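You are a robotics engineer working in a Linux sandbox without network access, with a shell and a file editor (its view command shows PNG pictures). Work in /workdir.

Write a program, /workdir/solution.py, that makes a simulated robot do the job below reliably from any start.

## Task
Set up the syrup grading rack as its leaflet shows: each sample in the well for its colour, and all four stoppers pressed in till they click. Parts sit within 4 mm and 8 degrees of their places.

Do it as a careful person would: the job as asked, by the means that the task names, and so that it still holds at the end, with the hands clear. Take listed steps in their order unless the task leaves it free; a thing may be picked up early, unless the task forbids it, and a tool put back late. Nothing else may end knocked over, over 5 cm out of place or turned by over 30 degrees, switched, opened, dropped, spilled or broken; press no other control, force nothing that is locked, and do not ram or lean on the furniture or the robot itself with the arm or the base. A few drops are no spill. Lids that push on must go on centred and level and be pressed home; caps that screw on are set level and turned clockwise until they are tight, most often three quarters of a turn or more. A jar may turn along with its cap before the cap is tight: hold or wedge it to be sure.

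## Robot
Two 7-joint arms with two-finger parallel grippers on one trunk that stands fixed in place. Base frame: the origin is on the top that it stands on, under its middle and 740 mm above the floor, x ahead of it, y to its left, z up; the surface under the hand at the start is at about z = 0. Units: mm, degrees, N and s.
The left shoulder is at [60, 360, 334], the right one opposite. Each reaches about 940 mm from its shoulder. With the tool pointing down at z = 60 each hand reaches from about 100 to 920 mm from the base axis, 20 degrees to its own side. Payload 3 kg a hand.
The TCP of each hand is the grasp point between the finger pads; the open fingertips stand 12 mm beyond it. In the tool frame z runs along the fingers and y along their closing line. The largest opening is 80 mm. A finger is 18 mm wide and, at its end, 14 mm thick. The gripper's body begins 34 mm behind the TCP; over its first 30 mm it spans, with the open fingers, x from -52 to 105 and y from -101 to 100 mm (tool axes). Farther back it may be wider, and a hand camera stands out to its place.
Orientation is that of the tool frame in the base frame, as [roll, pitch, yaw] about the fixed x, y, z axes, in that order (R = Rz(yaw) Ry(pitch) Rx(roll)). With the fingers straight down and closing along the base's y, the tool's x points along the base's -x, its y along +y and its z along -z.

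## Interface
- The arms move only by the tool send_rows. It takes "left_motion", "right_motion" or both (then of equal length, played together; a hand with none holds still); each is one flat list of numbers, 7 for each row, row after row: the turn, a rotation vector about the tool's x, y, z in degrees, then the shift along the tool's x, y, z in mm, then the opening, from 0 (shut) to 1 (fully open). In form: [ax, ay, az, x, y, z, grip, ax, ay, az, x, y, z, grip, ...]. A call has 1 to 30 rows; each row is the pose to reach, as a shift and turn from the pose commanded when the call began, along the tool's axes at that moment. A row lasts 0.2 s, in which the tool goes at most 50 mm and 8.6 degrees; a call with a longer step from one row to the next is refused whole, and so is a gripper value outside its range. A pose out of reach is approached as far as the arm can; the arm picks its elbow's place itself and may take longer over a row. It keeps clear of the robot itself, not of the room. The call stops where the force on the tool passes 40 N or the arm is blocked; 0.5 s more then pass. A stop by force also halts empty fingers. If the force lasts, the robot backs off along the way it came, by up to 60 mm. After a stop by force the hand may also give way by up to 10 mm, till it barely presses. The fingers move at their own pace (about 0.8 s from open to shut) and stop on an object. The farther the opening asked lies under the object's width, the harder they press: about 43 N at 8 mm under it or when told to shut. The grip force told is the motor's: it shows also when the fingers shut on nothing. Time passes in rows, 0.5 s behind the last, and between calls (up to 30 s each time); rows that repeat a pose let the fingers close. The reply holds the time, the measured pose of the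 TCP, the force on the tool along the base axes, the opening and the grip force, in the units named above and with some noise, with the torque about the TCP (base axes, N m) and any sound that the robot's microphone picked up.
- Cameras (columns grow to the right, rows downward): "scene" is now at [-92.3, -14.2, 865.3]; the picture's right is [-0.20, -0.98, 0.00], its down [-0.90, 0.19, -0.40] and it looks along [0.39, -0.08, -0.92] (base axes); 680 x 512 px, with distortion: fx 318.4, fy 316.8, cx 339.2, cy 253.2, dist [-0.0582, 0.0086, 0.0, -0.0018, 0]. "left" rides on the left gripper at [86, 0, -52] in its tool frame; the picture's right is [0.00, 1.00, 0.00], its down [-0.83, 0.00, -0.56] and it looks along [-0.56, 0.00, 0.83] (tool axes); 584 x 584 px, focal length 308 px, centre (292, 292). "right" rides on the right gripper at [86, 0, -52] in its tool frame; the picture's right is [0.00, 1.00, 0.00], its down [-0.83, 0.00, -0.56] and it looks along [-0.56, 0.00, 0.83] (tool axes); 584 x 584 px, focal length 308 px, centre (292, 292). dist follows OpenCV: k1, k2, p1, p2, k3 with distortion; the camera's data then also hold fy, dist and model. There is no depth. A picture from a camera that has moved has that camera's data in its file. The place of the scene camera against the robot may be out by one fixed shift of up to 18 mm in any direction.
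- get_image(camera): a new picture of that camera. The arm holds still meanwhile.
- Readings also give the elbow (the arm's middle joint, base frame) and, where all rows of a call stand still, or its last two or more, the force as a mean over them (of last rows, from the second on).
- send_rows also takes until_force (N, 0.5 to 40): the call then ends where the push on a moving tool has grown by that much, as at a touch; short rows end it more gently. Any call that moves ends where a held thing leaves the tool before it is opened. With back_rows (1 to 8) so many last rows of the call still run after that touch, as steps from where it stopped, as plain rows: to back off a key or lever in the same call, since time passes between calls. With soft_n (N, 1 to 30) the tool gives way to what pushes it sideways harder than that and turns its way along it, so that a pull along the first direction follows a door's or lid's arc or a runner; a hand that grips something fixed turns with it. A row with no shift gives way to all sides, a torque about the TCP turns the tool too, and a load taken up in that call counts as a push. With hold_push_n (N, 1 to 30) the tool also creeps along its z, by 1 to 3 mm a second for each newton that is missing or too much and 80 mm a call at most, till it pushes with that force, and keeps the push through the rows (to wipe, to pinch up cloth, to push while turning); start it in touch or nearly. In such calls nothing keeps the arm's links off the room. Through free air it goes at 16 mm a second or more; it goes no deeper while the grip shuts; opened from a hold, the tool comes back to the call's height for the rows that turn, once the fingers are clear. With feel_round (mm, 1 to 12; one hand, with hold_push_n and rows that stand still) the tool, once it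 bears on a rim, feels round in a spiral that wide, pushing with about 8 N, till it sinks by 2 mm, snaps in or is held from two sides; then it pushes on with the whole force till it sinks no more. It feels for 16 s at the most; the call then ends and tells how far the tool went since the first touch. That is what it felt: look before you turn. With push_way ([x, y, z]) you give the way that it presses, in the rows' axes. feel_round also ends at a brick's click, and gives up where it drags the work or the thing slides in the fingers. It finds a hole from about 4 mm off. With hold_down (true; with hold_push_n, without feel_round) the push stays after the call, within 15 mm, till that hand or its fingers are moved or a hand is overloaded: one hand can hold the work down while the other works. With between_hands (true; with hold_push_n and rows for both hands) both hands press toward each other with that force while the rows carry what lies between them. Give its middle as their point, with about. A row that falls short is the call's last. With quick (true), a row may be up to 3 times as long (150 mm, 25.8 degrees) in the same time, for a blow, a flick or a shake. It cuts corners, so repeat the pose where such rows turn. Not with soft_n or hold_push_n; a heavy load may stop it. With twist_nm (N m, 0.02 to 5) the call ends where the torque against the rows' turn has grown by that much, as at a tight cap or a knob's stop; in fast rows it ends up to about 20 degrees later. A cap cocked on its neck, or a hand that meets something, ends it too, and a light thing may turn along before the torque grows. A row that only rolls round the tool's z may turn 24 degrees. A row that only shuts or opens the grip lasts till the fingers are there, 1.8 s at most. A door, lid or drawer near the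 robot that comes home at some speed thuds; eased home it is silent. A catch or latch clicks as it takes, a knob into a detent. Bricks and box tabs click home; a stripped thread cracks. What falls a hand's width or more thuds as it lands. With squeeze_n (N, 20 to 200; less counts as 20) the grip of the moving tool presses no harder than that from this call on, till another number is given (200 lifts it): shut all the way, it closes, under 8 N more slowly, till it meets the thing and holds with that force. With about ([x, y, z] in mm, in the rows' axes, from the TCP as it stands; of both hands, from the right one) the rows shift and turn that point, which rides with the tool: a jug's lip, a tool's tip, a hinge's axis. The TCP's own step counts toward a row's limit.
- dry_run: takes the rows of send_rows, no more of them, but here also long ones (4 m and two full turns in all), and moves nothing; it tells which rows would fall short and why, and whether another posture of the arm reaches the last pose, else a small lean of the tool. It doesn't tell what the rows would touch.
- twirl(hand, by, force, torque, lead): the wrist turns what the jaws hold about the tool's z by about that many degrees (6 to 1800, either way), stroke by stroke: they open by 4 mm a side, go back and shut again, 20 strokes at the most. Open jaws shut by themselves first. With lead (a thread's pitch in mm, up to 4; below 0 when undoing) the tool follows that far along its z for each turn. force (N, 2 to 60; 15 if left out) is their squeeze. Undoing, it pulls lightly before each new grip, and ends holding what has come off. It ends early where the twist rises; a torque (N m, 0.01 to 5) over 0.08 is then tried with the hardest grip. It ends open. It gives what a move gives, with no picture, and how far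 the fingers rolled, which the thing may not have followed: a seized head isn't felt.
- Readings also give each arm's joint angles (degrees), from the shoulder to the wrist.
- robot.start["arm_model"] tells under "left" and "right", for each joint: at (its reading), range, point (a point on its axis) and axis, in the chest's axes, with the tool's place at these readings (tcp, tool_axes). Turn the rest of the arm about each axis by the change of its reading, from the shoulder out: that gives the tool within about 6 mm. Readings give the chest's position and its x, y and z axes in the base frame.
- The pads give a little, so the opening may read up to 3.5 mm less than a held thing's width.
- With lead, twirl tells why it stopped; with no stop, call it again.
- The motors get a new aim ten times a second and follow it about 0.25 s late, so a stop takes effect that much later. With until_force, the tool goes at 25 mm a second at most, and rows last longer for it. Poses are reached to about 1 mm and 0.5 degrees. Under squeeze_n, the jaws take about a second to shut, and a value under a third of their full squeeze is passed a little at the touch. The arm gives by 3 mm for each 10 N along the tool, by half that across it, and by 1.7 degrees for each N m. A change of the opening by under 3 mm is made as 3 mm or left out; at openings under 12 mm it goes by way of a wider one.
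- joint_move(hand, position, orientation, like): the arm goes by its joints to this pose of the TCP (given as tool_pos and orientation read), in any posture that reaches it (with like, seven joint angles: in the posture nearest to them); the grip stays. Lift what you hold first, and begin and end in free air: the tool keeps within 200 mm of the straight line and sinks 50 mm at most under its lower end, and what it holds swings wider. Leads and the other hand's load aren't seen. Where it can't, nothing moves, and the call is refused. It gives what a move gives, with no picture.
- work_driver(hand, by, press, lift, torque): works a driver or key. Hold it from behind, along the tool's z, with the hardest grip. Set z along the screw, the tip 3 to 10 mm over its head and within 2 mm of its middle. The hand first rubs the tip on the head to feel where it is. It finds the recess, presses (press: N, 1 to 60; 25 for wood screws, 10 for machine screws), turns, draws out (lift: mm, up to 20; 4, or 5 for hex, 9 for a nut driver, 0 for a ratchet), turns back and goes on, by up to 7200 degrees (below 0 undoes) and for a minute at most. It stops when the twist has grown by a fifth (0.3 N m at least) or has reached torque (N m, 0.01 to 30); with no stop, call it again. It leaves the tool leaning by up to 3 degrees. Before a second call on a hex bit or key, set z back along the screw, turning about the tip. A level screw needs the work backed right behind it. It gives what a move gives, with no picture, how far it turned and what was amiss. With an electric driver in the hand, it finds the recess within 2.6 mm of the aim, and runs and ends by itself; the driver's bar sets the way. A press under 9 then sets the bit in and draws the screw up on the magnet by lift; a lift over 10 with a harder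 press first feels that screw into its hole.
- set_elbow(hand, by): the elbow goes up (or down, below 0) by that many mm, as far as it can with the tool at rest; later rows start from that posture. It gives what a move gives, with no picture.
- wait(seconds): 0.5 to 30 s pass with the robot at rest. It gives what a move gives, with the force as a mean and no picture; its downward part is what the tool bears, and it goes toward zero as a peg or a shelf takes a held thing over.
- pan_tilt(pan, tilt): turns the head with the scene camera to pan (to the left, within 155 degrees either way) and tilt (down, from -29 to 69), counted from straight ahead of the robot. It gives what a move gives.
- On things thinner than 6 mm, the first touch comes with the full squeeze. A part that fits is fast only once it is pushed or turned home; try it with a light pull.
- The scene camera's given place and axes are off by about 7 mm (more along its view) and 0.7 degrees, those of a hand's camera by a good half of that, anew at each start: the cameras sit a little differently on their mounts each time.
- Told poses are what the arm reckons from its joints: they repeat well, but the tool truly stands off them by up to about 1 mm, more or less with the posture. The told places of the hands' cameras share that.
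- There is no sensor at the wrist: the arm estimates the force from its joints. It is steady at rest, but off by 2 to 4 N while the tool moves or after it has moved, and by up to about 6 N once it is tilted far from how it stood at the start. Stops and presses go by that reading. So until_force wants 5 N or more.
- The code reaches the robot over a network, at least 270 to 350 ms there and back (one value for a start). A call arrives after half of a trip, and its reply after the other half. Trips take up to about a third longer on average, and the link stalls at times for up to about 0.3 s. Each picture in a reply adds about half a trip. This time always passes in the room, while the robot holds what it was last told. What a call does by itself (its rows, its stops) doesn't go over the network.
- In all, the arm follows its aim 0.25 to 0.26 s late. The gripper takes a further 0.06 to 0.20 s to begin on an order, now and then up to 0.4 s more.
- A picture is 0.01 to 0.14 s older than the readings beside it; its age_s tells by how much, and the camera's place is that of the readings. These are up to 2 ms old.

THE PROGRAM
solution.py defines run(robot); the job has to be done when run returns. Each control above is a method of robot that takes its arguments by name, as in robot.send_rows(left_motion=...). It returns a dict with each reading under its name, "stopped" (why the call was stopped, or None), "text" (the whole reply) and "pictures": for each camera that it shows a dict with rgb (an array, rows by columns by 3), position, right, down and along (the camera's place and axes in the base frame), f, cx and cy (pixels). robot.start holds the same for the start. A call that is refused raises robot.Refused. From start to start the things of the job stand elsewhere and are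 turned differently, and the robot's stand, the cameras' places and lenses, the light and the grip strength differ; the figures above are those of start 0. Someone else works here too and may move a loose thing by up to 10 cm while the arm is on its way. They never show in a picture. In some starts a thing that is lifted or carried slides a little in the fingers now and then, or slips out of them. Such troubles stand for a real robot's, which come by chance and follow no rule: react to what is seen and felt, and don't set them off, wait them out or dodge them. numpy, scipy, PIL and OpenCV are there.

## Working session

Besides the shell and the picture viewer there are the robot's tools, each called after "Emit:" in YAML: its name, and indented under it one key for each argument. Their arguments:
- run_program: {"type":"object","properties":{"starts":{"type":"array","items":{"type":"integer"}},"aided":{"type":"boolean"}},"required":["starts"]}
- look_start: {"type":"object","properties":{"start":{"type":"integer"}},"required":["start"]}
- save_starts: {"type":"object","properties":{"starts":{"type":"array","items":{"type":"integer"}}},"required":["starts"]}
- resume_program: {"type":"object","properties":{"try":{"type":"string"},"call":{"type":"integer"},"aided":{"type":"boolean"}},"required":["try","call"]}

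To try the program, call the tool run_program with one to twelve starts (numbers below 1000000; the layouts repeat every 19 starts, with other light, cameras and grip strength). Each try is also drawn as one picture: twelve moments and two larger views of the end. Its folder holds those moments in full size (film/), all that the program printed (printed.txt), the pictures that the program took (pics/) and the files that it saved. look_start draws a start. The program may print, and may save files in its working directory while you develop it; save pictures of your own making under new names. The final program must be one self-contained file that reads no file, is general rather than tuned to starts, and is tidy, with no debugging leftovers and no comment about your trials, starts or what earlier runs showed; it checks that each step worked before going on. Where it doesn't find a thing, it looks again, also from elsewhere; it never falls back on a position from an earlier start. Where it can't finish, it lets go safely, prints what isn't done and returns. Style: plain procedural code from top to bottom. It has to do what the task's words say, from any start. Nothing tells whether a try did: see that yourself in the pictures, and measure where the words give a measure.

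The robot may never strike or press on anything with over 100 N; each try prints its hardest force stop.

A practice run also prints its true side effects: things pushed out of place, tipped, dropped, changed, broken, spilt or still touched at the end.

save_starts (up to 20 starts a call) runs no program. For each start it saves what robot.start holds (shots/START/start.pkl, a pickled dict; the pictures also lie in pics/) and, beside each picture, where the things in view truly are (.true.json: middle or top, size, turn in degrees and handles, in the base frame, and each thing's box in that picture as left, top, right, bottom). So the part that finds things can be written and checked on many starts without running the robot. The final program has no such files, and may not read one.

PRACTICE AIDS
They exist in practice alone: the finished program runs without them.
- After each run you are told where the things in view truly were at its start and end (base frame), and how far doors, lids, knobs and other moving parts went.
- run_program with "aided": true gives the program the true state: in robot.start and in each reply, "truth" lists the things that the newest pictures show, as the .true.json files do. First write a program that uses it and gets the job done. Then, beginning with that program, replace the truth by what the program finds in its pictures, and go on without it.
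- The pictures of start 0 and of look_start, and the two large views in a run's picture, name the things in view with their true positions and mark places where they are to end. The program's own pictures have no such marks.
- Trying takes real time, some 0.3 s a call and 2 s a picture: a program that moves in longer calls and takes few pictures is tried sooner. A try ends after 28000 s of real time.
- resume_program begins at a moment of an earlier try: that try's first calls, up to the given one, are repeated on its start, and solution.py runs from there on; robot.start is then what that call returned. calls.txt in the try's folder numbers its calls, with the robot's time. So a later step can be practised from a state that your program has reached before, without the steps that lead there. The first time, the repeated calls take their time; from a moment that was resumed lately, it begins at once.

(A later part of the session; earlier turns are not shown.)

Emit:
run_program:
  starts: [171,175]

```text
start 171: the program ran to its end; ended at 1083 s after 499 calls; force stops 0; side effects: none; picture: runs/041_start171/film.png
truly, at the start (base frame, mm): grading rack middle [356.0, -76.0, 20.0], turned -85.0 degrees; golden syrup sample middle [389.0, 161.0, 43.0], turned -129.0 degrees; amber syrup sample middle [117.0, 190.0, 37.0], turned -129.0 degrees; dark syrup sample middle [342.0, 262.0, 43.0], turned -13.0 degrees; very dark syrup sample middle [283.0, 163.0, 43.0], turned -95.0 degrees; hydrometer middle [349.0, -365.0, 72.0], turned -93.0 degrees; backing plate middle [414.0, -369.0, 51.0], turned -93.0 degrees; stopper middle [231.0, -210.0, 12.0], turned -139.0 degrees; stopper middle [199.0, -292.0, 12.0], turned 153.0 degrees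; stopper middle [174.0, -360.0, 12.0], turned 87.0 degrees; stopper middle [296.0, -416.0, 18.0], turned 41.0 degrees; syrup grading leaflet middle [590.0, -174.0, 133.0], turned -89.0 degrees; stopper tray middle [346.0, -365.0, 15.0], turned -93.0 degrees; sample tray middle [331.0, 187.0, 6.0], turned -86.0 degrees
truly, at the end (base frame, mm): grading rack middle [356.0, -76.0, 20.0], turned -85.0 degrees; golden syrup sample middle [335.0, 29.0, 53.0], turned -85.0 degrees; amber syrup sample middle [338.0, -27.0, 53.0], turned -175.0 degrees; dark syrup sample middle [345.0, -82.0, 53.0], turned 5.0 degrees; very dark syrup sample middle [349.0, -137.0, 53.0], turned -85.0 degrees; hydrometer middle [354.0, -189.0, 82.0], turned -96.0 degrees; backing plate middle [378.0, -51.0, 61.0], turned -85.0 degrees; stopper middle [338.0, -27.0, 91.0], turned -139.0 degrees; stopper middle [349.0, -137.0, 91.0], turned 100.0 degrees; stopper middle [345.0, -82.0, 91.0], turned 83.0 degrees; stopper middle [335.0, 29.0, 91.0], turned 35.0 degrees; sample tray middle [331.0, 187.0, 6.0], turned -86.0 degrees; green t-shirt middle [409.0, 412.0, 32.0], its own corners (two of the hem, then the upper outer ends) [[405.0, 491.0, 1.0], [413.0, 419.0, 1.0], [311.0, 363.0, 1.0], [486.0, 467.0, 1.0]], the middle of its top edge [387.0, 328.0, 5.0], 21% lying open; syrup grading leaflet middle [590.0, -174.0, 133.0], turned -89.0 degrees
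the stopper of the dark sample: the stopper isn't at [ 199. -292.   16.]
the stopper of the dark sample: the stopper isn't home
the rack is set up

start 175: the program ran to its end; ended at 592 s after 325 calls; force stops 0; side effects: none; picture: runs/041_start175/film.png
truly, at the start (base frame, mm): grading rack middle [376.0, 86.0, 20.0], turned -87.0 degrees; golden syrup sample middle [357.0, 286.0, 43.0], turned -14.0 degrees; amber syrup sample middle [259.0, 378.0, 43.0], turned -163.0 degrees; dark syrup sample middle [340.0, 423.0, 43.0], turned -8.0 degrees; very dark syrup sample middle [285.0, 300.0, 43.0], turned -93.0 degrees; hydrometer middle [333.0, -200.0, 72.0], turned -90.0 degrees; backing plate middle [398.0, -200.0, 51.0], turned -90.0 degrees; stopper middle [277.0, -27.0, 12.0], turned -54.0 degrees; stopper middle [153.0, -238.0, 12.0], turned -61.0 degrees; stopper middle [205.0, -227.0, 12.0], turned -172.0 degrees; stopper middle [200.0, -275.0, 12.0], turned 25.0 degrees; syrup grading leaflet middle [580.0, 111.0, 133.0], turned -88.0 degrees; stopper tray middle [330.0, -200.0, 15.0], turned -90.0 degrees; sample tray middle [330.0, 345.0, 6.0], turned -90.0 degrees; green t-shirt middle [409.0, 562.0, 32.0], its own corners (two of the hem, then the upper outer ends) [[405.0, 641.0, 1.0], [413.0, 569.0, 1.0], [311.0, 513.0, 1.0], [486.0, 617.0, 1.0]], the middle of its top edge [387.0, 478.0, 5.0], 21% lying open
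truly, at the end (base frame, mm): grading rack middle [376.0, 86.0, 20.0], turned -87.0 degrees; golden syrup sample middle [357.0, 191.0, 53.0], turned 4.0 degrees; amber syrup sample middle [361.0, 134.0, 53.0], turned 93.0 degrees; dark syrup sample middle [365.0, 79.0, 53.0], turned 4.0 degrees; very dark syrup sample middle [368.0, 24.0, 53.0], turned -87.0 degrees; hydrometer middle [371.0, -27.0, 82.0], turned -93.0 degrees; backing plate middle [401.0, 109.0, 61.0], turned -86.0 degrees; stopper middle [357.0, 191.0, 91.0], turned -49.0 degrees; stopper middle [368.0, 24.0, 91.0], turned -67.0 degrees; stopper middle [361.0, 134.0, 91.0], turned -164.0 degrees; stopper middle [365.0, 79.0, 91.0], turned 30.0 degrees; stopper tray middle [330.0, -200.0, 15.0], turned -90.0 degrees; syrup grading leaflet middle [580.0, 111.0, 133.0], turned -88.0 degrees
the rack is set up
```

```bash
cd /workdir; md5sum solution.py; for d in runs/036_start17{1,2,3,4,5,6,7,8,9} runs/036_start180 runs/041_start17{1,5}; do echo $d $(stat -c '%y' $d/solution.py | cut -c12-19) $(ls -tr $d/pics | head -1 | xargs -I{} stat -c '%y' $d/pics/{} | cut -c12-19) $(stat -c '%y' $d/calls.txt | cut -c12-19) $(stat -c '%y' $d/film.png | cut -c12-19) $(tail -1 $d/calls.txt); done; uptime; ps aux --sort=-%cpu | head -4 | cut -c1-160
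```

```text
bb188809c64ab7f2766ec19b3c2e3435  solution.py
runs/036_start171 18:15:15 00:00:00 00:00:00 00:00:00 445 1263.6 s get_image
runs/036_start172 18:16:10 00:00:00 00:00:00 00:00:00 329 619.7 s get_image
runs/036_start173 18:15:42 00:00:00 00:00:00 00:00:00 469 957.7 s get_image
runs/036_start174 18:15:13 00:00:00 00:00:00 00:00:00 364 669.9 s get_image
runs/036_start175 18:15:43 00:00:00 00:00:00 00:00:00 462 958.5 s get_image
runs/036_start176 18:16:11 00:00:00 00:00:00 00:00:00 462 910.0 s get_image
runs/036_start177 18:15:14 00:00:00 00:00:00 00:00:00 329 615.7 s get_image
runs/036_start178 18:15:15 00:00:00 00:00:00 00:00:00 601 1358.5 s get_image
runs/036_start179 18:15:44 00:00:00 00:00:00 00:00:00 357 650.7 s get_image
runs/036_start180 18:15:43 00:00:00 00:00:00 00:00:00 442 886.7 s get_image
runs/041_start171 19:53:38 00:00:00 00:00:00 00:00:00 499 1082.7 s get_image
runs/041_start175 19:53:38 00:00:00 00:00:00 00:00:00 325 592.1 s get_image
 20:40:53 up 1 day,  9:59,  0 users,  load average: 0.00, 0.01, 0.06
USER       PID %CPU %MEM    VSZ   RSS TTY      STAT START   TIME COMMAND
agent    13360  4.5  0.0   6156  3380 ?        S    20:40   0:00 bash /dev/fd/3
root         1  0.2  0.3  66080 14320 ?        S<Ll Dec30   5:20 /process_api --firecracker-init --addr 0.0.0.0:2024 --max-ws-buffer-size 32768 --block-local-co
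```

Emit:
run_program:
  starts: [181,182,183,184,185,186,187,188,189,190]

```text
start 181: the program ran to its end; ended at 615 s after 330 calls; force stops 0; side effects: none; picture: runs/042_start181/film.png
truly, at the start (base frame, mm): grading rack middle [347.0, 131.0, 20.0], turned -94.0 degrees; golden syrup sample middle [383.0, 411.0, 43.0], turned -61.0 degrees; amber syrup sample middle [268.0, 388.0, 43.0], turned -86.0 degrees; dark syrup sample middle [309.0, 334.0, 43.0], turned -173.0 degrees; very dark syrup sample middle [313.0, 386.0, 43.0], turned -90.0 degrees; hydrometer middle [333.0, -150.0, 72.0], turned -90.0 degrees; backing plate middle [396.0, -150.0, 51.0], turned -90.0 degrees; stopper middle [342.0, -72.0, 18.0], turned 127.0 degrees; stopper middle [270.0, -124.0, 18.0], turned 180.0 degrees; stopper middle [255.0, -200.0, 18.0], turned 145.0 degrees; stopper middle [146.0, -235.0, 12.0], turned 160.0 degrees; syrup grading leaflet middle [568.0, 43.0, 133.0], turned -93.0 degrees; green t-shirt middle [409.0, 612.0, 32.0], its own corners (two of the hem, then the upper outer ends) [[405.0, 691.0, 1.0], [413.0, 619.0, 1.0], [311.0, 563.0, 1.0], [486.0, 667.0, 1.0]], the middle of its top edge [387.0, 528.0, 5.0], 21% lying open; sample tray middle [319.0, 397.0, 6.0], turned -90.0 degrees
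truly, at the end (base frame, mm): grading rack middle [347.0, 131.0, 20.0], turned -94.0 degrees; golden syrup sample middle [343.0, 236.0, 53.0], turned -4.0 degrees; amber syrup sample middle [338.0, 182.0, 53.0], turned 175.0 degrees; dark syrup sample middle [334.0, 128.0, 53.0], turned 176.0 degrees; very dark syrup sample middle [330.0, 72.0, 53.0], turned -94.0 degrees; hydrometer middle [327.0, 20.0, 82.0], turned -88.0 degrees; backing plate middle [375.0, 153.0, 61.0], turned -94.0 degrees; stopper middle [338.0, 182.0, 91.0], turned 111.0 degrees; stopper middle [343.0, 236.0, 91.0], turned 41.0 degrees; stopper middle [334.0, 128.0, 91.0], turned 141.0 degrees; stopper middle [330.0, 72.0, 91.0], turned 160.0 degrees; syrup grading leaflet middle [568.0, 43.0, 133.0], turned -93.0 degrees; stopper tray middle [326.0, -150.0, 15.0], turned -90.0 degrees; sample tray middle [319.0, 397.0, 6.0], turned -90.0 degrees
the rack is set up

start 182: the program ran to its end; ended at 927 s after 481 calls; force stops 0; side effects: none; picture: runs/042_start182/film.png
truly, at the start (base frame, mm): grading rack middle [372.0, 134.0, 20.0], turned -87.0 degrees; golden syrup sample middle [366.0, 325.0, 43.0], turned 80.0 degrees; amber syrup sample middle [273.0, 420.0, 43.0], turned 139.0 degrees; dark syrup sample middle [365.0, 445.0, 43.0], turned 133.0 degrees; very dark syrup sample middle [283.0, 350.0, 43.0], turned -49.0 degrees; hydrometer middle [335.0, -173.0, 72.0], turned -80.0 degrees; backing plate middle [397.0, -162.0, 51.0], turned -80.0 degrees; stopper middle [305.0, -126.0, 18.0], turned -89.0 degrees; stopper middle [171.0, -192.0, 12.0], turned -149.0 degrees; stopper middle [239.0, -144.0, 18.0], turned 41.0 degrees; stopper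 middle [113.0, -194.0, 12.0], turned -56.0 degrees; syrup grading leaflet middle [581.0, 174.0, 133.0], turned -88.0 degrees; sample tray middle [341.0, 392.0, 6.0], turned -92.0 degrees; green t-shirt middle [409.0, 612.0, 32.0], its own corners (two of the hem, then the upper outer ends) [[405.0, 691.0, 1.0], [413.0, 619.0, 1.0], [311.0, 563.0, 1.0], [486.0, 667.0, 1.0]], the middle of its top edge [387.0, 528.0, 5.0], 21% lying open; stopper tray middle [332.0, -174.0, 15.0], turned -80.0 degrees
truly, at the end (base frame, mm): grading rack middle [372.0, 134.0, 20.0], turned -87.0 degrees; golden syrup sample middle [356.0, 238.0, 53.0], turned 93.0 degrees; amber syrup sample middle [359.0, 183.0, 53.0], turned -177.0 degrees; dark syrup sample middle [360.0, 128.0, 53.0], turned 93.0 degrees; very dark syrup sample middle [363.0, 73.0, 53.0], turned 2.0 degrees; hydrometer middle [365.0, 22.0, 82.0], turned -77.0 degrees; backing plate middle [396.0, 157.0, 61.0], turned -87.0 degrees; stopper middle [356.0, 238.0, 91.0], turned 104.0 degrees; stopper middle [360.0, 128.0, 91.0], turned -150.0 degrees; stopper middle [359.0, 183.0, 91.0], turned 152.0 degrees; stopper middle [363.0, 73.0, 91.0], turned -78.0 degrees; syrup grading leaflet middle [581.0, 174.0, 133.0], turned -88.0 degrees; sample tray middle [341.0, 392.0, 6.0], turned -92.0 degrees; stopper tray middle [328.0, -174.0, 15.0], turned -80.0 degrees
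the stopper of the amber sample: the fingers didn't get hold of the stopper
the rack is set up

start 183: the program ran to its end; ended at 640 s after 327 calls; force stops 0; side effects: none; picture: runs/042_start183/film.png
truly, at the start (base frame, mm): grading rack middle [321.0, -180.0, 20.0], turned 158.0 degrees; golden syrup sample middle [354.0, 29.0, 43.0], turned -108.0 degrees; amber syrup sample middle [158.0, 186.0, 37.0], turned 125.0 degrees; dark syrup sample middle [348.0, 140.0, 43.0], turned -109.0 degrees; very dark syrup sample middle [300.0, 33.0, 43.0], turned -176.0 degrees; hydrometer middle [333.0, -450.0, 72.0], turned -90.0 degrees; backing plate middle [396.0, -450.0, 51.0], turned -90.0 degrees; stopper middle [331.0, -369.0, 18.0], turned 49.0 degrees; stopper middle [297.0, -495.0, 18.0], turned 157.0 degrees; stopper tray middle [330.0, -450.0, 15.0], turned -90.0 degrees; syrup grading leaflet middle [580.0, -170.0, 133.0], turned -90.0 degrees; sample tray middle [330.0, 95.0, 6.0], turned -90.0 degrees
truly, at the end (base frame, mm): grading rack middle [321.0, -180.0, 20.0], turned 158.0 degrees; golden syrup sample middle [423.0, -209.0, 53.0], turned -112.0 degrees; amber syrup sample middle [373.0, -189.0, 53.0], turned 158.0 degrees; dark syrup sample middle [270.0, -147.0, 53.0], turned 158.0 degrees; very dark syrup sample middle [321.0, -168.0, 53.0], turned 158.0 degrees; hydrometer middle [222.0, -127.0, 82.0], turned -78.0 degrees; backing plate middle [332.0, -213.0, 61.0], turned -22.0 degrees; stopper middle [373.0, -189.0, 91.0], turned 47.0 degrees; stopper middle [321.0, -168.0, 91.0], turned 22.0 degrees; stopper middle [270.0, -147.0, 91.0], turned 109.0 degrees; stopper middle [423.0, -209.0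, 91.0], turned 170.0 degrees; sample tray middle [330.0, 95.0, 6.0], turned -90.0 degrees; green t-shirt middle [409.0, 312.0, 32.0], its own corners (two of the hem, then the upper outer ends) [[405.0, 391.0, 1.0], [413.0, 319.0, 1.0], [311.0, 263.0, 1.0], [486.0, 367.0, 1.0]], the middle of its top edge [387.0, 228.0, 5.0], 21% lying open; syrup grading leaflet middle [580.0, -170.0, 133.0], turned -90.0 degrees
the rack is set up

start 184: the program ran to its end; ended at 939 s after 492 calls; force stops 0; side effects: none; picture: runs/042_start184/film.png
truly, at the start (base frame, mm): grading rack middle [307.0, 142.0, 20.0], turned -9.0 degrees; golden syrup sample middle [376.0, 361.0, 43.0], turned 127.0 degrees; amber syrup sample middle [264.0, 410.0, 43.0], turned -90.0 degrees; dark syrup sample middle [318.0, 411.0, 43.0], turned 23.0 degrees; very dark syrup sample middle [269.0, 296.0, 43.0], turned 60.0 degrees; hydrometer middle [333.0, -150.0, 72.0], turned -90.0 degrees; backing plate middle [396.0, -150.0, 51.0], turned -90.0 degrees; stopper middle [239.0, -13.0, 12.0], turned 155.0 degrees; stopper middle [188.0, -267.0, 12.0], turned 101.0 degrees; stopper middle [250.0, -126.0, 18.0], turned 39.0 degrees; stopper middle [209.0, -187.0, 11.0], turned 92.0 degrees; syrup grading leaflet middle [575.0, 140.0, 133.0], turned -88.0 degrees; sample tray middle [314.0, 371.0, 6.0], turned -83.0 degrees; stopper tray middle [330.0, -150.0, 15.0], turned -90.0 degrees; green t-shirt middle [409.0, 612.0, 32.0], its own corners (two of the hem, then the upper outer ends) [[405.0, 691.0, 1.0], [413.0, 619.0, 1.0], [311.0, 563.0, 1.0], [486.0, 667.0, 1.0]], the middle of its top edge [387.0, 528.0, 5.0], 21% lying open
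truly, at the end (base frame, mm): grading rack middle [307.0, 142.0, 20.0], turned -9.0 degrees; golden syrup sample middle [202.0, 147.0, 53.0], turned 172.0 degrees; amber syrup sample middle [255.0, 138.0, 53.0], turned -98.0 degrees; dark syrup sample middle [311.0, 131.0, 53.0], turned 81.0 degrees; very dark syrup sample middle [365.0, 122.0, 53.0], turned 81.0 degrees; hydrometer middle [416.0, 113.0, 82.0], turned -88.0 degrees; backing plate middle [289.0, 170.0, 61.0], turned -9.0 degrees; stopper middle [311.0, 131.0, 91.0], turned -148.0 degrees; stopper middle [255.0, 138.0, 91.0], turned 59.0 degrees; stopper middle [202.0, 147.0, 91.0], turned 42.0 degrees; stopper middle [365.0, 122.0, 91.0], turned 11.0 degrees; syrup grading leaflet middle [575.0, 140.0, 133.0], turned -88.0 degrees; sample tray middle [315.0, 371.0, 6.0], turned -83.0 degrees; stopper tray middle [327.0, -150.0, 15.0], turned -90.0 degrees
the stopper of the amber sample: the stopper isn't at [239. -14.  17.]
the stopper of the very dark sample: the stopper isn't at [ 319. -431.   11.]
the backing plate: the plate isn't home
the rack is set up

start 185: the program ran to its end; ended at 1341 s after 630 calls; force stops 0; side effects: none; picture: runs/042_start185/film.png
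truly, at the start (base frame, mm): grading rack middle [328.0, -8.0, 20.0], turned -152.0 degrees; golden syrup sample middle [353.0, 236.0, 43.0], turned 152.0 degrees; amber syrup sample middle [273.0, 332.0, 43.0], turned 51.0 degrees; dark syrup sample middle [374.0, 317.0, 43.0], turned 147.0 degrees; very dark syrup sample middle [286.0, 233.0, 43.0], turned -148.0 degrees; hydrometer middle [333.0, -250.0, 72.0], turned -90.0 degrees; backing plate middle [396.0, -250.0, 51.0], turned -90.0 degrees; stopper middle [315.0, -185.0, 18.0], turned -37.0 degrees; stopper middle [190.0, -190.0, 15.0], turned -98.0 degrees; stopper middle [270.0, -276.0, 18.0], turned 180.0 degrees; stopper middle [164.0, -188.0, 12.0], turned 58.0 degrees; syrup grading leaflet middle [588.0, 14.0, 133.0], turned -92.0 degrees; stopper tray middle [330.0, -250.0, 15.0], turned -90.0 degrees; sample tray middle [328.0, 300.0, 6.0], turned -87.0 degrees
truly, at the end (base frame, mm): grading rack middle [328.0, -8.0, 20.0], turned -152.0 degrees; golden syrup sample middle [417.0, 51.0, 53.0], turned 118.0 degrees; amber syrup sample middle [365.0, 26.0, 53.0], turned 28.0 degrees; dark syrup sample middle [318.0, -1.0, 53.0], turned 117.0 degrees; very dark syrup sample middle [268.0, -25.0, 53.0], turned -152.0 degrees; hydrometer middle [223.0, -49.0, 82.0], turned -88.0 degrees; backing plate middle [362.0, -23.0, 61.0], turned -152.0 degrees; stopper middle [417.0, 51.0, 91.0], turned -38.0 degrees; stopper middle [268.0, -25.0, 91.0], turned -74.0 degrees; stopper middle [365.0, 26.0, 91.0], turned -173.0 degrees; stopper middle [318.0, -1.0, 91.0], turned 56.0 degrees; stopper tray middle [325.0, -250.0, 15.0], turned -90.0 degrees; syrup grading leaflet middle [588.0, 14.0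, 133.0], turned -92.0 degrees
the stopper of the very dark sample: the right arm has no way to [270. -29. 135. 118. -44.   0.]
looking for another place: the right arm has no way to [187. 182.  61. 120. -24.   0.]
the rack is set up

start 186: the program ran to its end; ended at 889 s after 447 calls; force stops 0; side effects: none; picture: runs/042_start186/film.png
truly, at the start (base frame, mm): grading rack middle [410.0, -75.0, 20.0], turned -95.0 degrees; golden syrup sample middle [403.0, 210.0, 43.0], turned 79.0 degrees; amber syrup sample middle [92.0, 189.0, 37.0], turned -127.0 degrees; dark syrup sample middle [344.0, 253.0, 43.0], turned -70.0 degrees; very dark syrup sample middle [324.0, 192.0, 43.0], turned -164.0 degrees; hydrometer middle [333.0, -350.0, 72.0], turned -90.0 degrees; backing plate middle [396.0, -350.0, 51.0], turned -90.0 degrees; stopper middle [222.0, -191.0, 12.0], turned -57.0 degrees; stopper middle [178.0, -303.0, 12.0], turned 19.0 degrees; stopper middle [257.0, -343.0, 18.0], turned -85.0 degrees; syrup grading leaflet middle [584.0, -90.0, 133.0], turned -90.0 degrees; stopper tray middle [330.0, -350.0, 15.0], turned -90.0 degrees; sample tray middle [330.0, 195.0, 6.0], turned -90.0 degrees
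truly, at the end (base frame, mm): grading rack middle [410.0, -75.0, 20.0], turned -95.0 degrees; golden syrup sample middle [407.0, 30.0, 53.0], turned 85.0 degrees; amber syrup sample middle [402.0, -23.0, 53.0], turned 174.0 degrees; dark syrup sample middle [398.0, -79.0, 53.0], turned -95.0 degrees; very dark syrup sample middle [391.0, -133.0, 53.0], turned 175.0 degrees; hydrometer middle [387.0, -184.0, 82.0], turned -89.0 degrees; backing plate middle [438.0, -55.0, 61.0], turned -96.0 degrees; stopper middle [407.0, 30.0, 91.0], turned -58.0 degrees; stopper middle [391.0, -133.0, 91.0], turned -119.0 degrees; stopper middle [398.0, -79.0, 91.0], turned 118.0 degrees; stopper middle [402.0, -23.0, 91.0], turned -88.0 degrees; syrup grading leaflet middle [584.0, -90.0, 133.0], turned -90.0 degrees; stopper tray middle [327.0, -350.0, 15.0], turned -90.0 degrees; sample tray middle [330.0, 195.0, 6.0], turned -90.0 degrees
the stopper of the very dark sample: the stopper isn't at [ 179. -304.   16.]
the rack is set up

start 187: the program ran to its end; ended at 934 s after 434 calls; force stops 0; side effects: none; picture: runs/042_start187/film.png
truly, at the start (base frame, mm): grading rack middle [319.0, -139.0, 20.0], turned -143.0 degrees; golden syrup sample middle [352.0, 23.0, 43.0], turned 142.0 degrees; amber syrup sample middle [147.0, 142.0, 37.0], turned 105.0 degrees; dark syrup sample middle [406.0, 97.0, 43.0], turned -170.0 degrees; very dark syrup sample middle [260.0, 74.0, 43.0], turned 128.0 degrees; hydrometer middle [339.0, -441.0, 72.0], turned -88.0 degrees; backing plate middle [404.0, -439.0, 51.0], turned -88.0 degrees; stopper middle [471.0, -341.0, 15.0], turned 119.0 degrees; stopper middle [275.0, -417.0, 18.0],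 turned -178.0 degrees; stopper middle [155.0, -410.0, 12.0], turned 154.0 degrees; stopper middle [189.0, -497.0, 12.0], turned -19.0 degrees; syrup grading leaflet middle [575.0, -200.0, 133.0], turned -89.0 degrees; sample tray middle [330.0, 95.0, 6.0], turned -90.0 degrees; green t-shirt middle [409.0, 312.0, 32.0], its own corners (two of the hem, then the upper outer ends) [[405.0, 391.0, 1.0], [413.0, 319.0, 1.0], [311.0, 263.0, 1.0], [486.0, 367.0, 1.0]], the middle of its top edge [387.0, 228.0, 5.0], 21% lying open
truly, at the end (base frame, mm): grading rack middle [319.0, -139.0, 20.0], turned -143.0 degrees; golden syrup sample middle [395.0, -67.0, 53.0], turned 127.0 degrees; amber syrup sample middle [351.0, -98.0, 53.0], turned 127.0 degrees; dark syrup sample middle [308.0, -131.0, 53.0], turned -143.0 degrees; very dark syrup sample middle [265.0, -166.0, 53.0], turned 127.0 degrees; hydrometer middle [222.0, -197.0, 82.0], turned -125.0 degrees; backing plate middle [351.0, -146.0, 61.0], turned -143.0 degrees; stopper middle [308.0, -131.0, 91.0], turned 109.0 degrees; stopper middle [395.0, -67.0, 91.0], turned 178.0 degrees; stopper middle [265.0, -166.0, 91.0], turned 137.0 degrees; stopper middle [351.0, -98.0, 91.0], turned -7.0 degrees; sample tray middle [330.0, 95.0, 6.0], turned -90.0 degrees; green t-shirt middle [409.0, 312.0, 32.0], its own corners (two of the hem, then the upper outer ends) [[405.0, 391.0, 1.0], [413.0, 319.0, 1.0], [311.0, 263.0, 1.0], [486.0, 367.0, 1.0]], the middle of its top edge [387.0, 228.0, 5.0], 21% lying open
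the rack is set up

start 188: the program ran to its end; ended at 607 s after 333 calls; force stops 0; side effects: none; picture: runs/042_start188/film.png
truly, at the start (base frame, mm): grading rack middle [405.0, 137.0, 20.0], turned -82.0 degrees; golden syrup sample middle [375.0, 350.0, 43.0], turned -86.0 degrees; amber syrup sample middle [258.0, 393.0, 43.0], turned -116.0 degrees; dark syrup sample middle [336.0, 457.0, 43.0], turned 51.0 degrees; very dark syrup sample middle [324.0, 388.0, 43.0], turned 128.0 degrees; hydrometer middle [348.0, -175.0, 72.0], turned -86.0 degrees; backing plate middle [413.0, -171.0, 51.0], turned -86.0 degrees; stopper middle [281.0, 25.0, 12.0], turned -7.0 degrees; stopper middle [193.0, -229.0, 12.0], turned 141.0 degrees; stopper middle [120.0, -216.0, 12.0], turned -44.0 degrees; stopper middle [299.0, -132.0, 18.0], turned -70.0 degrees; sample tray middle [330.0, 395.0, 6.0], turned -90.0 degrees; syrup grading leaflet middle [584.0, 110.0, 133.0], turned -88.0 degrees; green t-shirt middle [409.0, 612.0, 32.0], its own corners (two of the hem, then the upper outer ends) [[405.0, 691.0, 1.0], [413.0, 619.0, 1.0], [311.0, 563.0, 1.0], [486.0, 667.0, 1.0]], the middle of its top edge [387.0, 528.0, 5.0], 21% lying open
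truly, at the end (base frame, mm): grading rack middle [405.0, 137.0, 20.0], turned -82.0 degrees; golden syrup sample middle [380.0, 241.0, 53.0], turned -82.0 degrees; amber syrup sample middle [388.0, 185.0, 53.0], turned -173.0 degrees; dark syrup sample middle [395.0, 131.0, 53.0], turned 98.0 degrees; very dark syrup sample middle [402.0, 76.0, 53.0], turned -172.0 degrees; hydrometer middle [409.0, 24.0, 82.0], turned -91.0 degrees; backing plate middle [430.0, 163.0, 61.0], turned -82.0 degrees; stopper middle [380.0, 241.0, 91.0], turned -9.0 degrees; stopper middle [395.0, 131.0, 91.0], turned 138.0 degrees; stopper middle [402.0, 76.0, 91.0], turned -75.0 degrees; stopper middle [388.0, 185.0, 91.0], turned -75.0 degrees; syrup grading leaflet middle [584.0, 110.0, 133.0], turned -88.0 degrees; sample tray middle [330.0, 395.0, 6.0], turned -90.0 degrees; stopper tray middle [345.0, -175.0, 15.0], turned -86.0 degrees
the rack is set up

start 189: the program ran to its end; ended at 663 s after 339 calls; force stops 0; side effects: none; picture: runs/042_start189/film.png
truly, at the start (base frame, mm): grading rack middle [393.0, -171.0, 20.0], turned -88.0 degrees; golden syrup sample middle [394.0, 78.0, 43.0], turned 66.0 degrees; amber syrup sample middle [132.0, 166.0, 37.0], turned 84.0 degrees; dark syrup sample middle [386.0, 150.0, 43.0], turned -33.0 degrees; very dark syrup sample middle [271.0, 21.0, 43.0], turned -82.0 degrees; hydrometer middle [333.0, -450.0, 72.0], turned -90.0 degrees; backing plate middle [396.0, -450.0, 51.0], turned -90.0 degrees; stopper middle [288.0, -290.0, 12.0], turned -60.0 degrees; stopper middle [287.0, -387.0, 18.0], turned -160.0 degrees; stopper middle [193.0, -401.0, 12.0], turned -130.0 degrees; stopper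 middle [258.0, -443.0, 18.0], turned -35.0 degrees; syrup grading leaflet middle [572.0, -168.0, 133.0], turned -85.0 degrees; stopper tray middle [330.0, -450.0, 15.0], turned -90.0 degrees
truly, at the end (base frame, mm): grading rack middle [393.0, -171.0, 20.0], turned -88.0 degrees; golden syrup sample middle [378.0, -67.0, 53.0], turned 92.0 degrees; amber syrup sample middle [380.0, -121.0, 53.0], turned 2.0 degrees; dark syrup sample middle [382.0, -177.0, 53.0], turned 2.0 degrees; very dark syrup sample middle [384.0, -232.0, 53.0], turned -88.0 degrees; hydrometer middle [385.0, -284.0, 82.0], turned -92.0 degrees; backing plate middle [417.0, -147.0, 61.0], turned -88.0 degrees; stopper middle [378.0, -67.0, 91.0], turned -53.0 degrees; stopper middle [380.0, -121.0, 91.0], turned -168.0 degrees; stopper middle [384.0, -232.0, 91.0], turned -144.0 degrees; stopper middle [382.0, -177.0, 91.0], turned -13.0 degrees; sample tray middle [319.0, 87.0, 6.0], turned -89.0 degrees; green t-shirt middle [410.0, 312.0, 32.0], its own corners (two of the hem, then the upper outer ends) [[405.0, 391.0, 1.0], [413.0, 319.0, 1.0], [311.0, 263.0, 1.0], [486.0, 366.0, 1.0]], the middle of its top edge [387.0, 228.0, 5.0], 21% lying open; syrup grading leaflet middle [572.0, -168.0, 133.0], turned -85.0 degrees
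the rack is set up

start 190: the program ran to its end; ended at 748 s after 374 calls; force stops 0; side effects: none; picture: runs/042_start190/film.png
truly, at the start (base frame, mm): grading rack middle [356.0, -76.0, 20.0], turned -85.0 degrees; golden syrup sample middle [389.0, 160.0, 43.0], turned -129.0 degrees; amber syrup sample middle [117.0, 190.0, 37.0], turned -129.0 degrees; dark syrup sample middle [342.0, 262.0, 43.0], turned -13.0 degrees; very dark syrup sample middle [283.0, 163.0, 43.0], turned -95.0 degrees; hydrometer middle [349.0, -365.0, 72.0], turned -93.0 degrees; backing plate middle [414.0, -369.0, 51.0], turned -93.0 degrees; stopper middle [231.0, -210.0, 12.0], turned -139.0 degrees; stopper middle [199.0, -292.0, 12.0], turned 153.0 degrees; stopper middle [173.0, -360.0, 12.0], turned 87.0 degrees; stopper middle [296.0, -416.0, 18.0], turned 41.0 degrees; syrup grading leaflet middle [590.0, -174.0, 133.0], turned -89.0 degrees; stopper tray middle [346.0, -365.0, 15.0], turned -93.0 degrees
truly, at the end (base frame, mm): grading rack middle [356.0, -76.0, 20.0], turned -85.0 degrees; golden syrup sample middle [333.0, 27.0, 53.0], turned -85.0 degrees; amber syrup sample middle [338.0, -28.0, 53.0], turned -175.0 degrees; dark syrup sample middle [345.0, -83.0, 53.0], turned 5.0 degrees; very dark syrup sample middle [349.0, -136.0, 53.0], turned -85.0 degrees; hydrometer middle [355.0, -188.0, 82.0], turned -96.0 degrees; backing plate middle [378.0, -51.0, 61.0], turned -85.0 degrees; stopper middle [338.0, -28.0, 91.0], turned -139.0 degrees; stopper middle [345.0, -83.0, 91.0], turned 161.0 degrees; stopper middle [349.0, -136.0, 91.0], turned 72.0 degrees; stopper middle [333.0, 27.0, 91.0], turned 34.0 degrees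; sample tray middle [331.0, 187.0, 6.0], turned -86.0 degrees; green t-shirt middle [410.0, 412.0, 32.0], its own corners (two of the hem, then the upper outer ends) [[405.0, 491.0, 1.0], [413.0, 419.0, 1.0], [311.0, 363.0, 1.0], [486.0, 466.0, 1.0]], the middle of its top edge [387.0, 328.0, 5.0], 21% lying open; syrup grading leaflet middle [590.0, -174.0, 133.0], turned -89.0 degrees
the rack is set up
```

```bash
md5sum /workdir/solution.py
```

```text
bb188809c64ab7f2766ec19b3c2e3435  /workdir/solution.py
```

```bash
cd /workdir; md5sum solution.py runs/042_start183/solution.py; grep -n "def hue_of" -A22 src/*.py | cut -c1-170; ls runs/042_start183/pics | head -20; ls runs/042_start183/pics | wc -l; cat runs/042_start183/pics/$(ls runs/042_start183/pics | grep json | sed -n 5p) | head -c 700
```

```text
bb188809c64ab7f2766ec19b3c2e3435  solution.py
bb188809c64ab7f2766ec19b3c2e3435  runs/042_start183/solution.py
src/55_find.py:243:def hue_of(bottle, sights):
src/55_find.py-244-    """The hue of a sample as logarithms of red over green and green over blue, without glints.
src/55_find.py-245-
src/55_find.py-246-    It is taken at the shoulder, which tints the glass. A fallen one shows only its side, where the colour is fuller.
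src/55_find.py-247-    """
src/55_find.py-248-    height, strength = (53.0, 1.0) if bottle.axes[2, 2] > 0.8 else (28.0, 0.35)
src/55_find.py-249-    normals = way(np.arange(0.0, 360.0, 10.0)) @ bottle.axes.T
src/55_find.py-250-    points, hues = bottle.origin + 13 * normals + height * bottle.axes[:, 2], [np.zeros((0, 2))]
src/55_find.py-251-    for view, free in sights:
src/55_find.py-252-        pixels = project(view, points)
src/55_find.py-253-        shown = (values_at(free, pixels) > 0) & (normals @ unit(view.eye - points.mean(0)) > -0.15)
src/55_find.py-254-        colours = values_at(view.rgb, pixels)[shown]
src/55_find.py-255-        hues.append(-np.diff(np.log(colours[colours.min(1) < 190] + 10), axis=1))
src/55_find.py-256-    hues = np.vstack(hues)
src/55_find.py-257-    return strength * np.median(hues, 0) if len(hues) else np.zeros(2)
000_left.json
000_left.png
000_right.json
000_right.png
000_scene.json
000_scene.png
005_left.json
005_left.png
007_left.json
007_left.png
010_left.json
010_left.png
012_left.json
012_left.png
017_right.json
017_right.png
020_right.json
020_right.png
022_right.json
022_right.png
148
{"position": [366.7, 248.9, 401.1], "right": [-0.0024, 1.0, 0.0002], "down": [0.9696, 0.0023, 0.2446], "along": [0.2446, 0.0008, -0.9696], "f": 307.8, "cx": 292.0, "cy": 292.0, "age_s": 0.038}
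```

View /workdir/runs/042_start183/film.png

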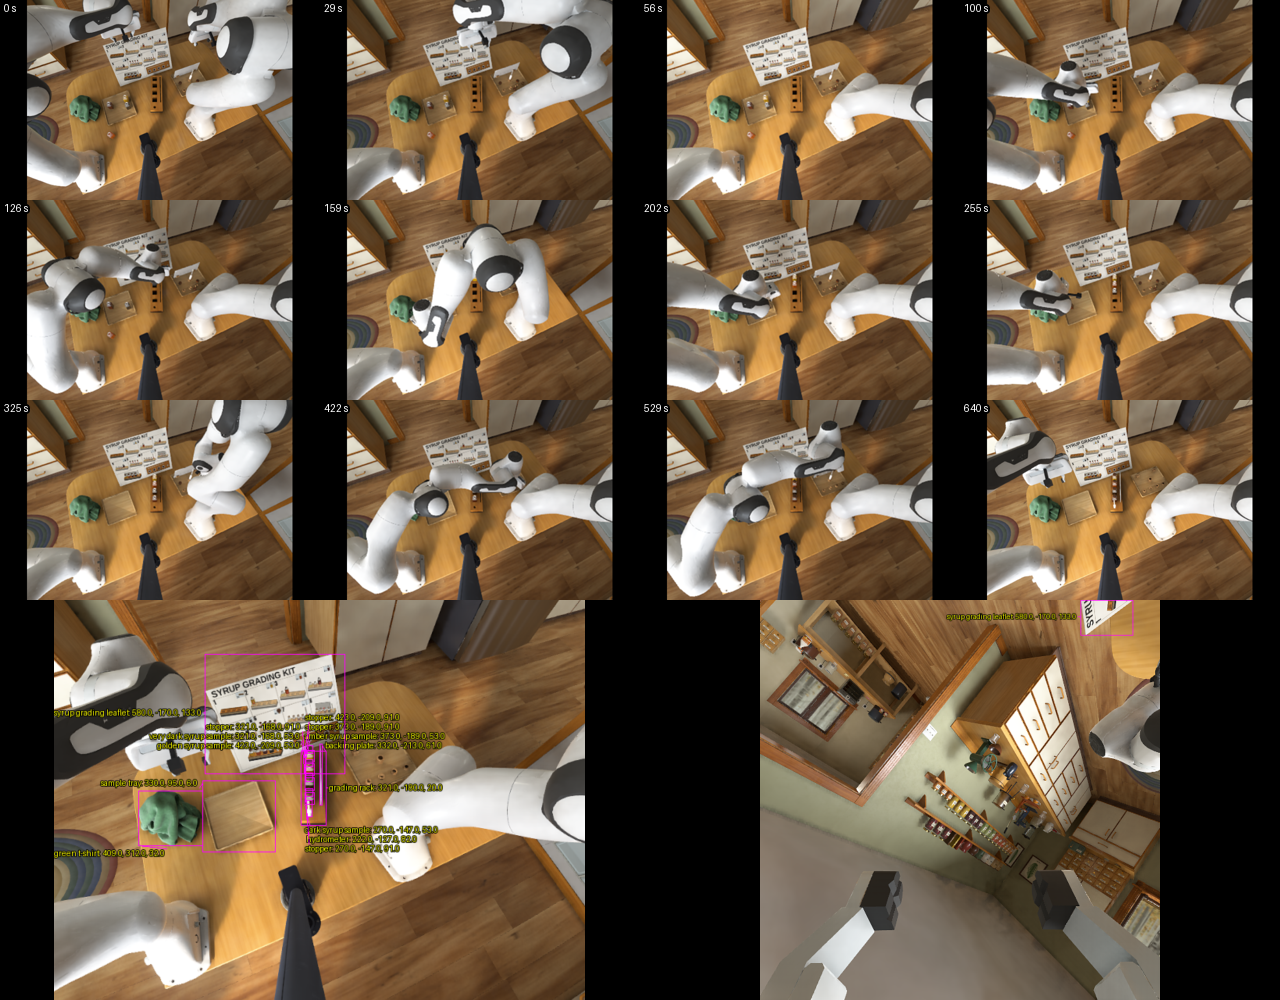

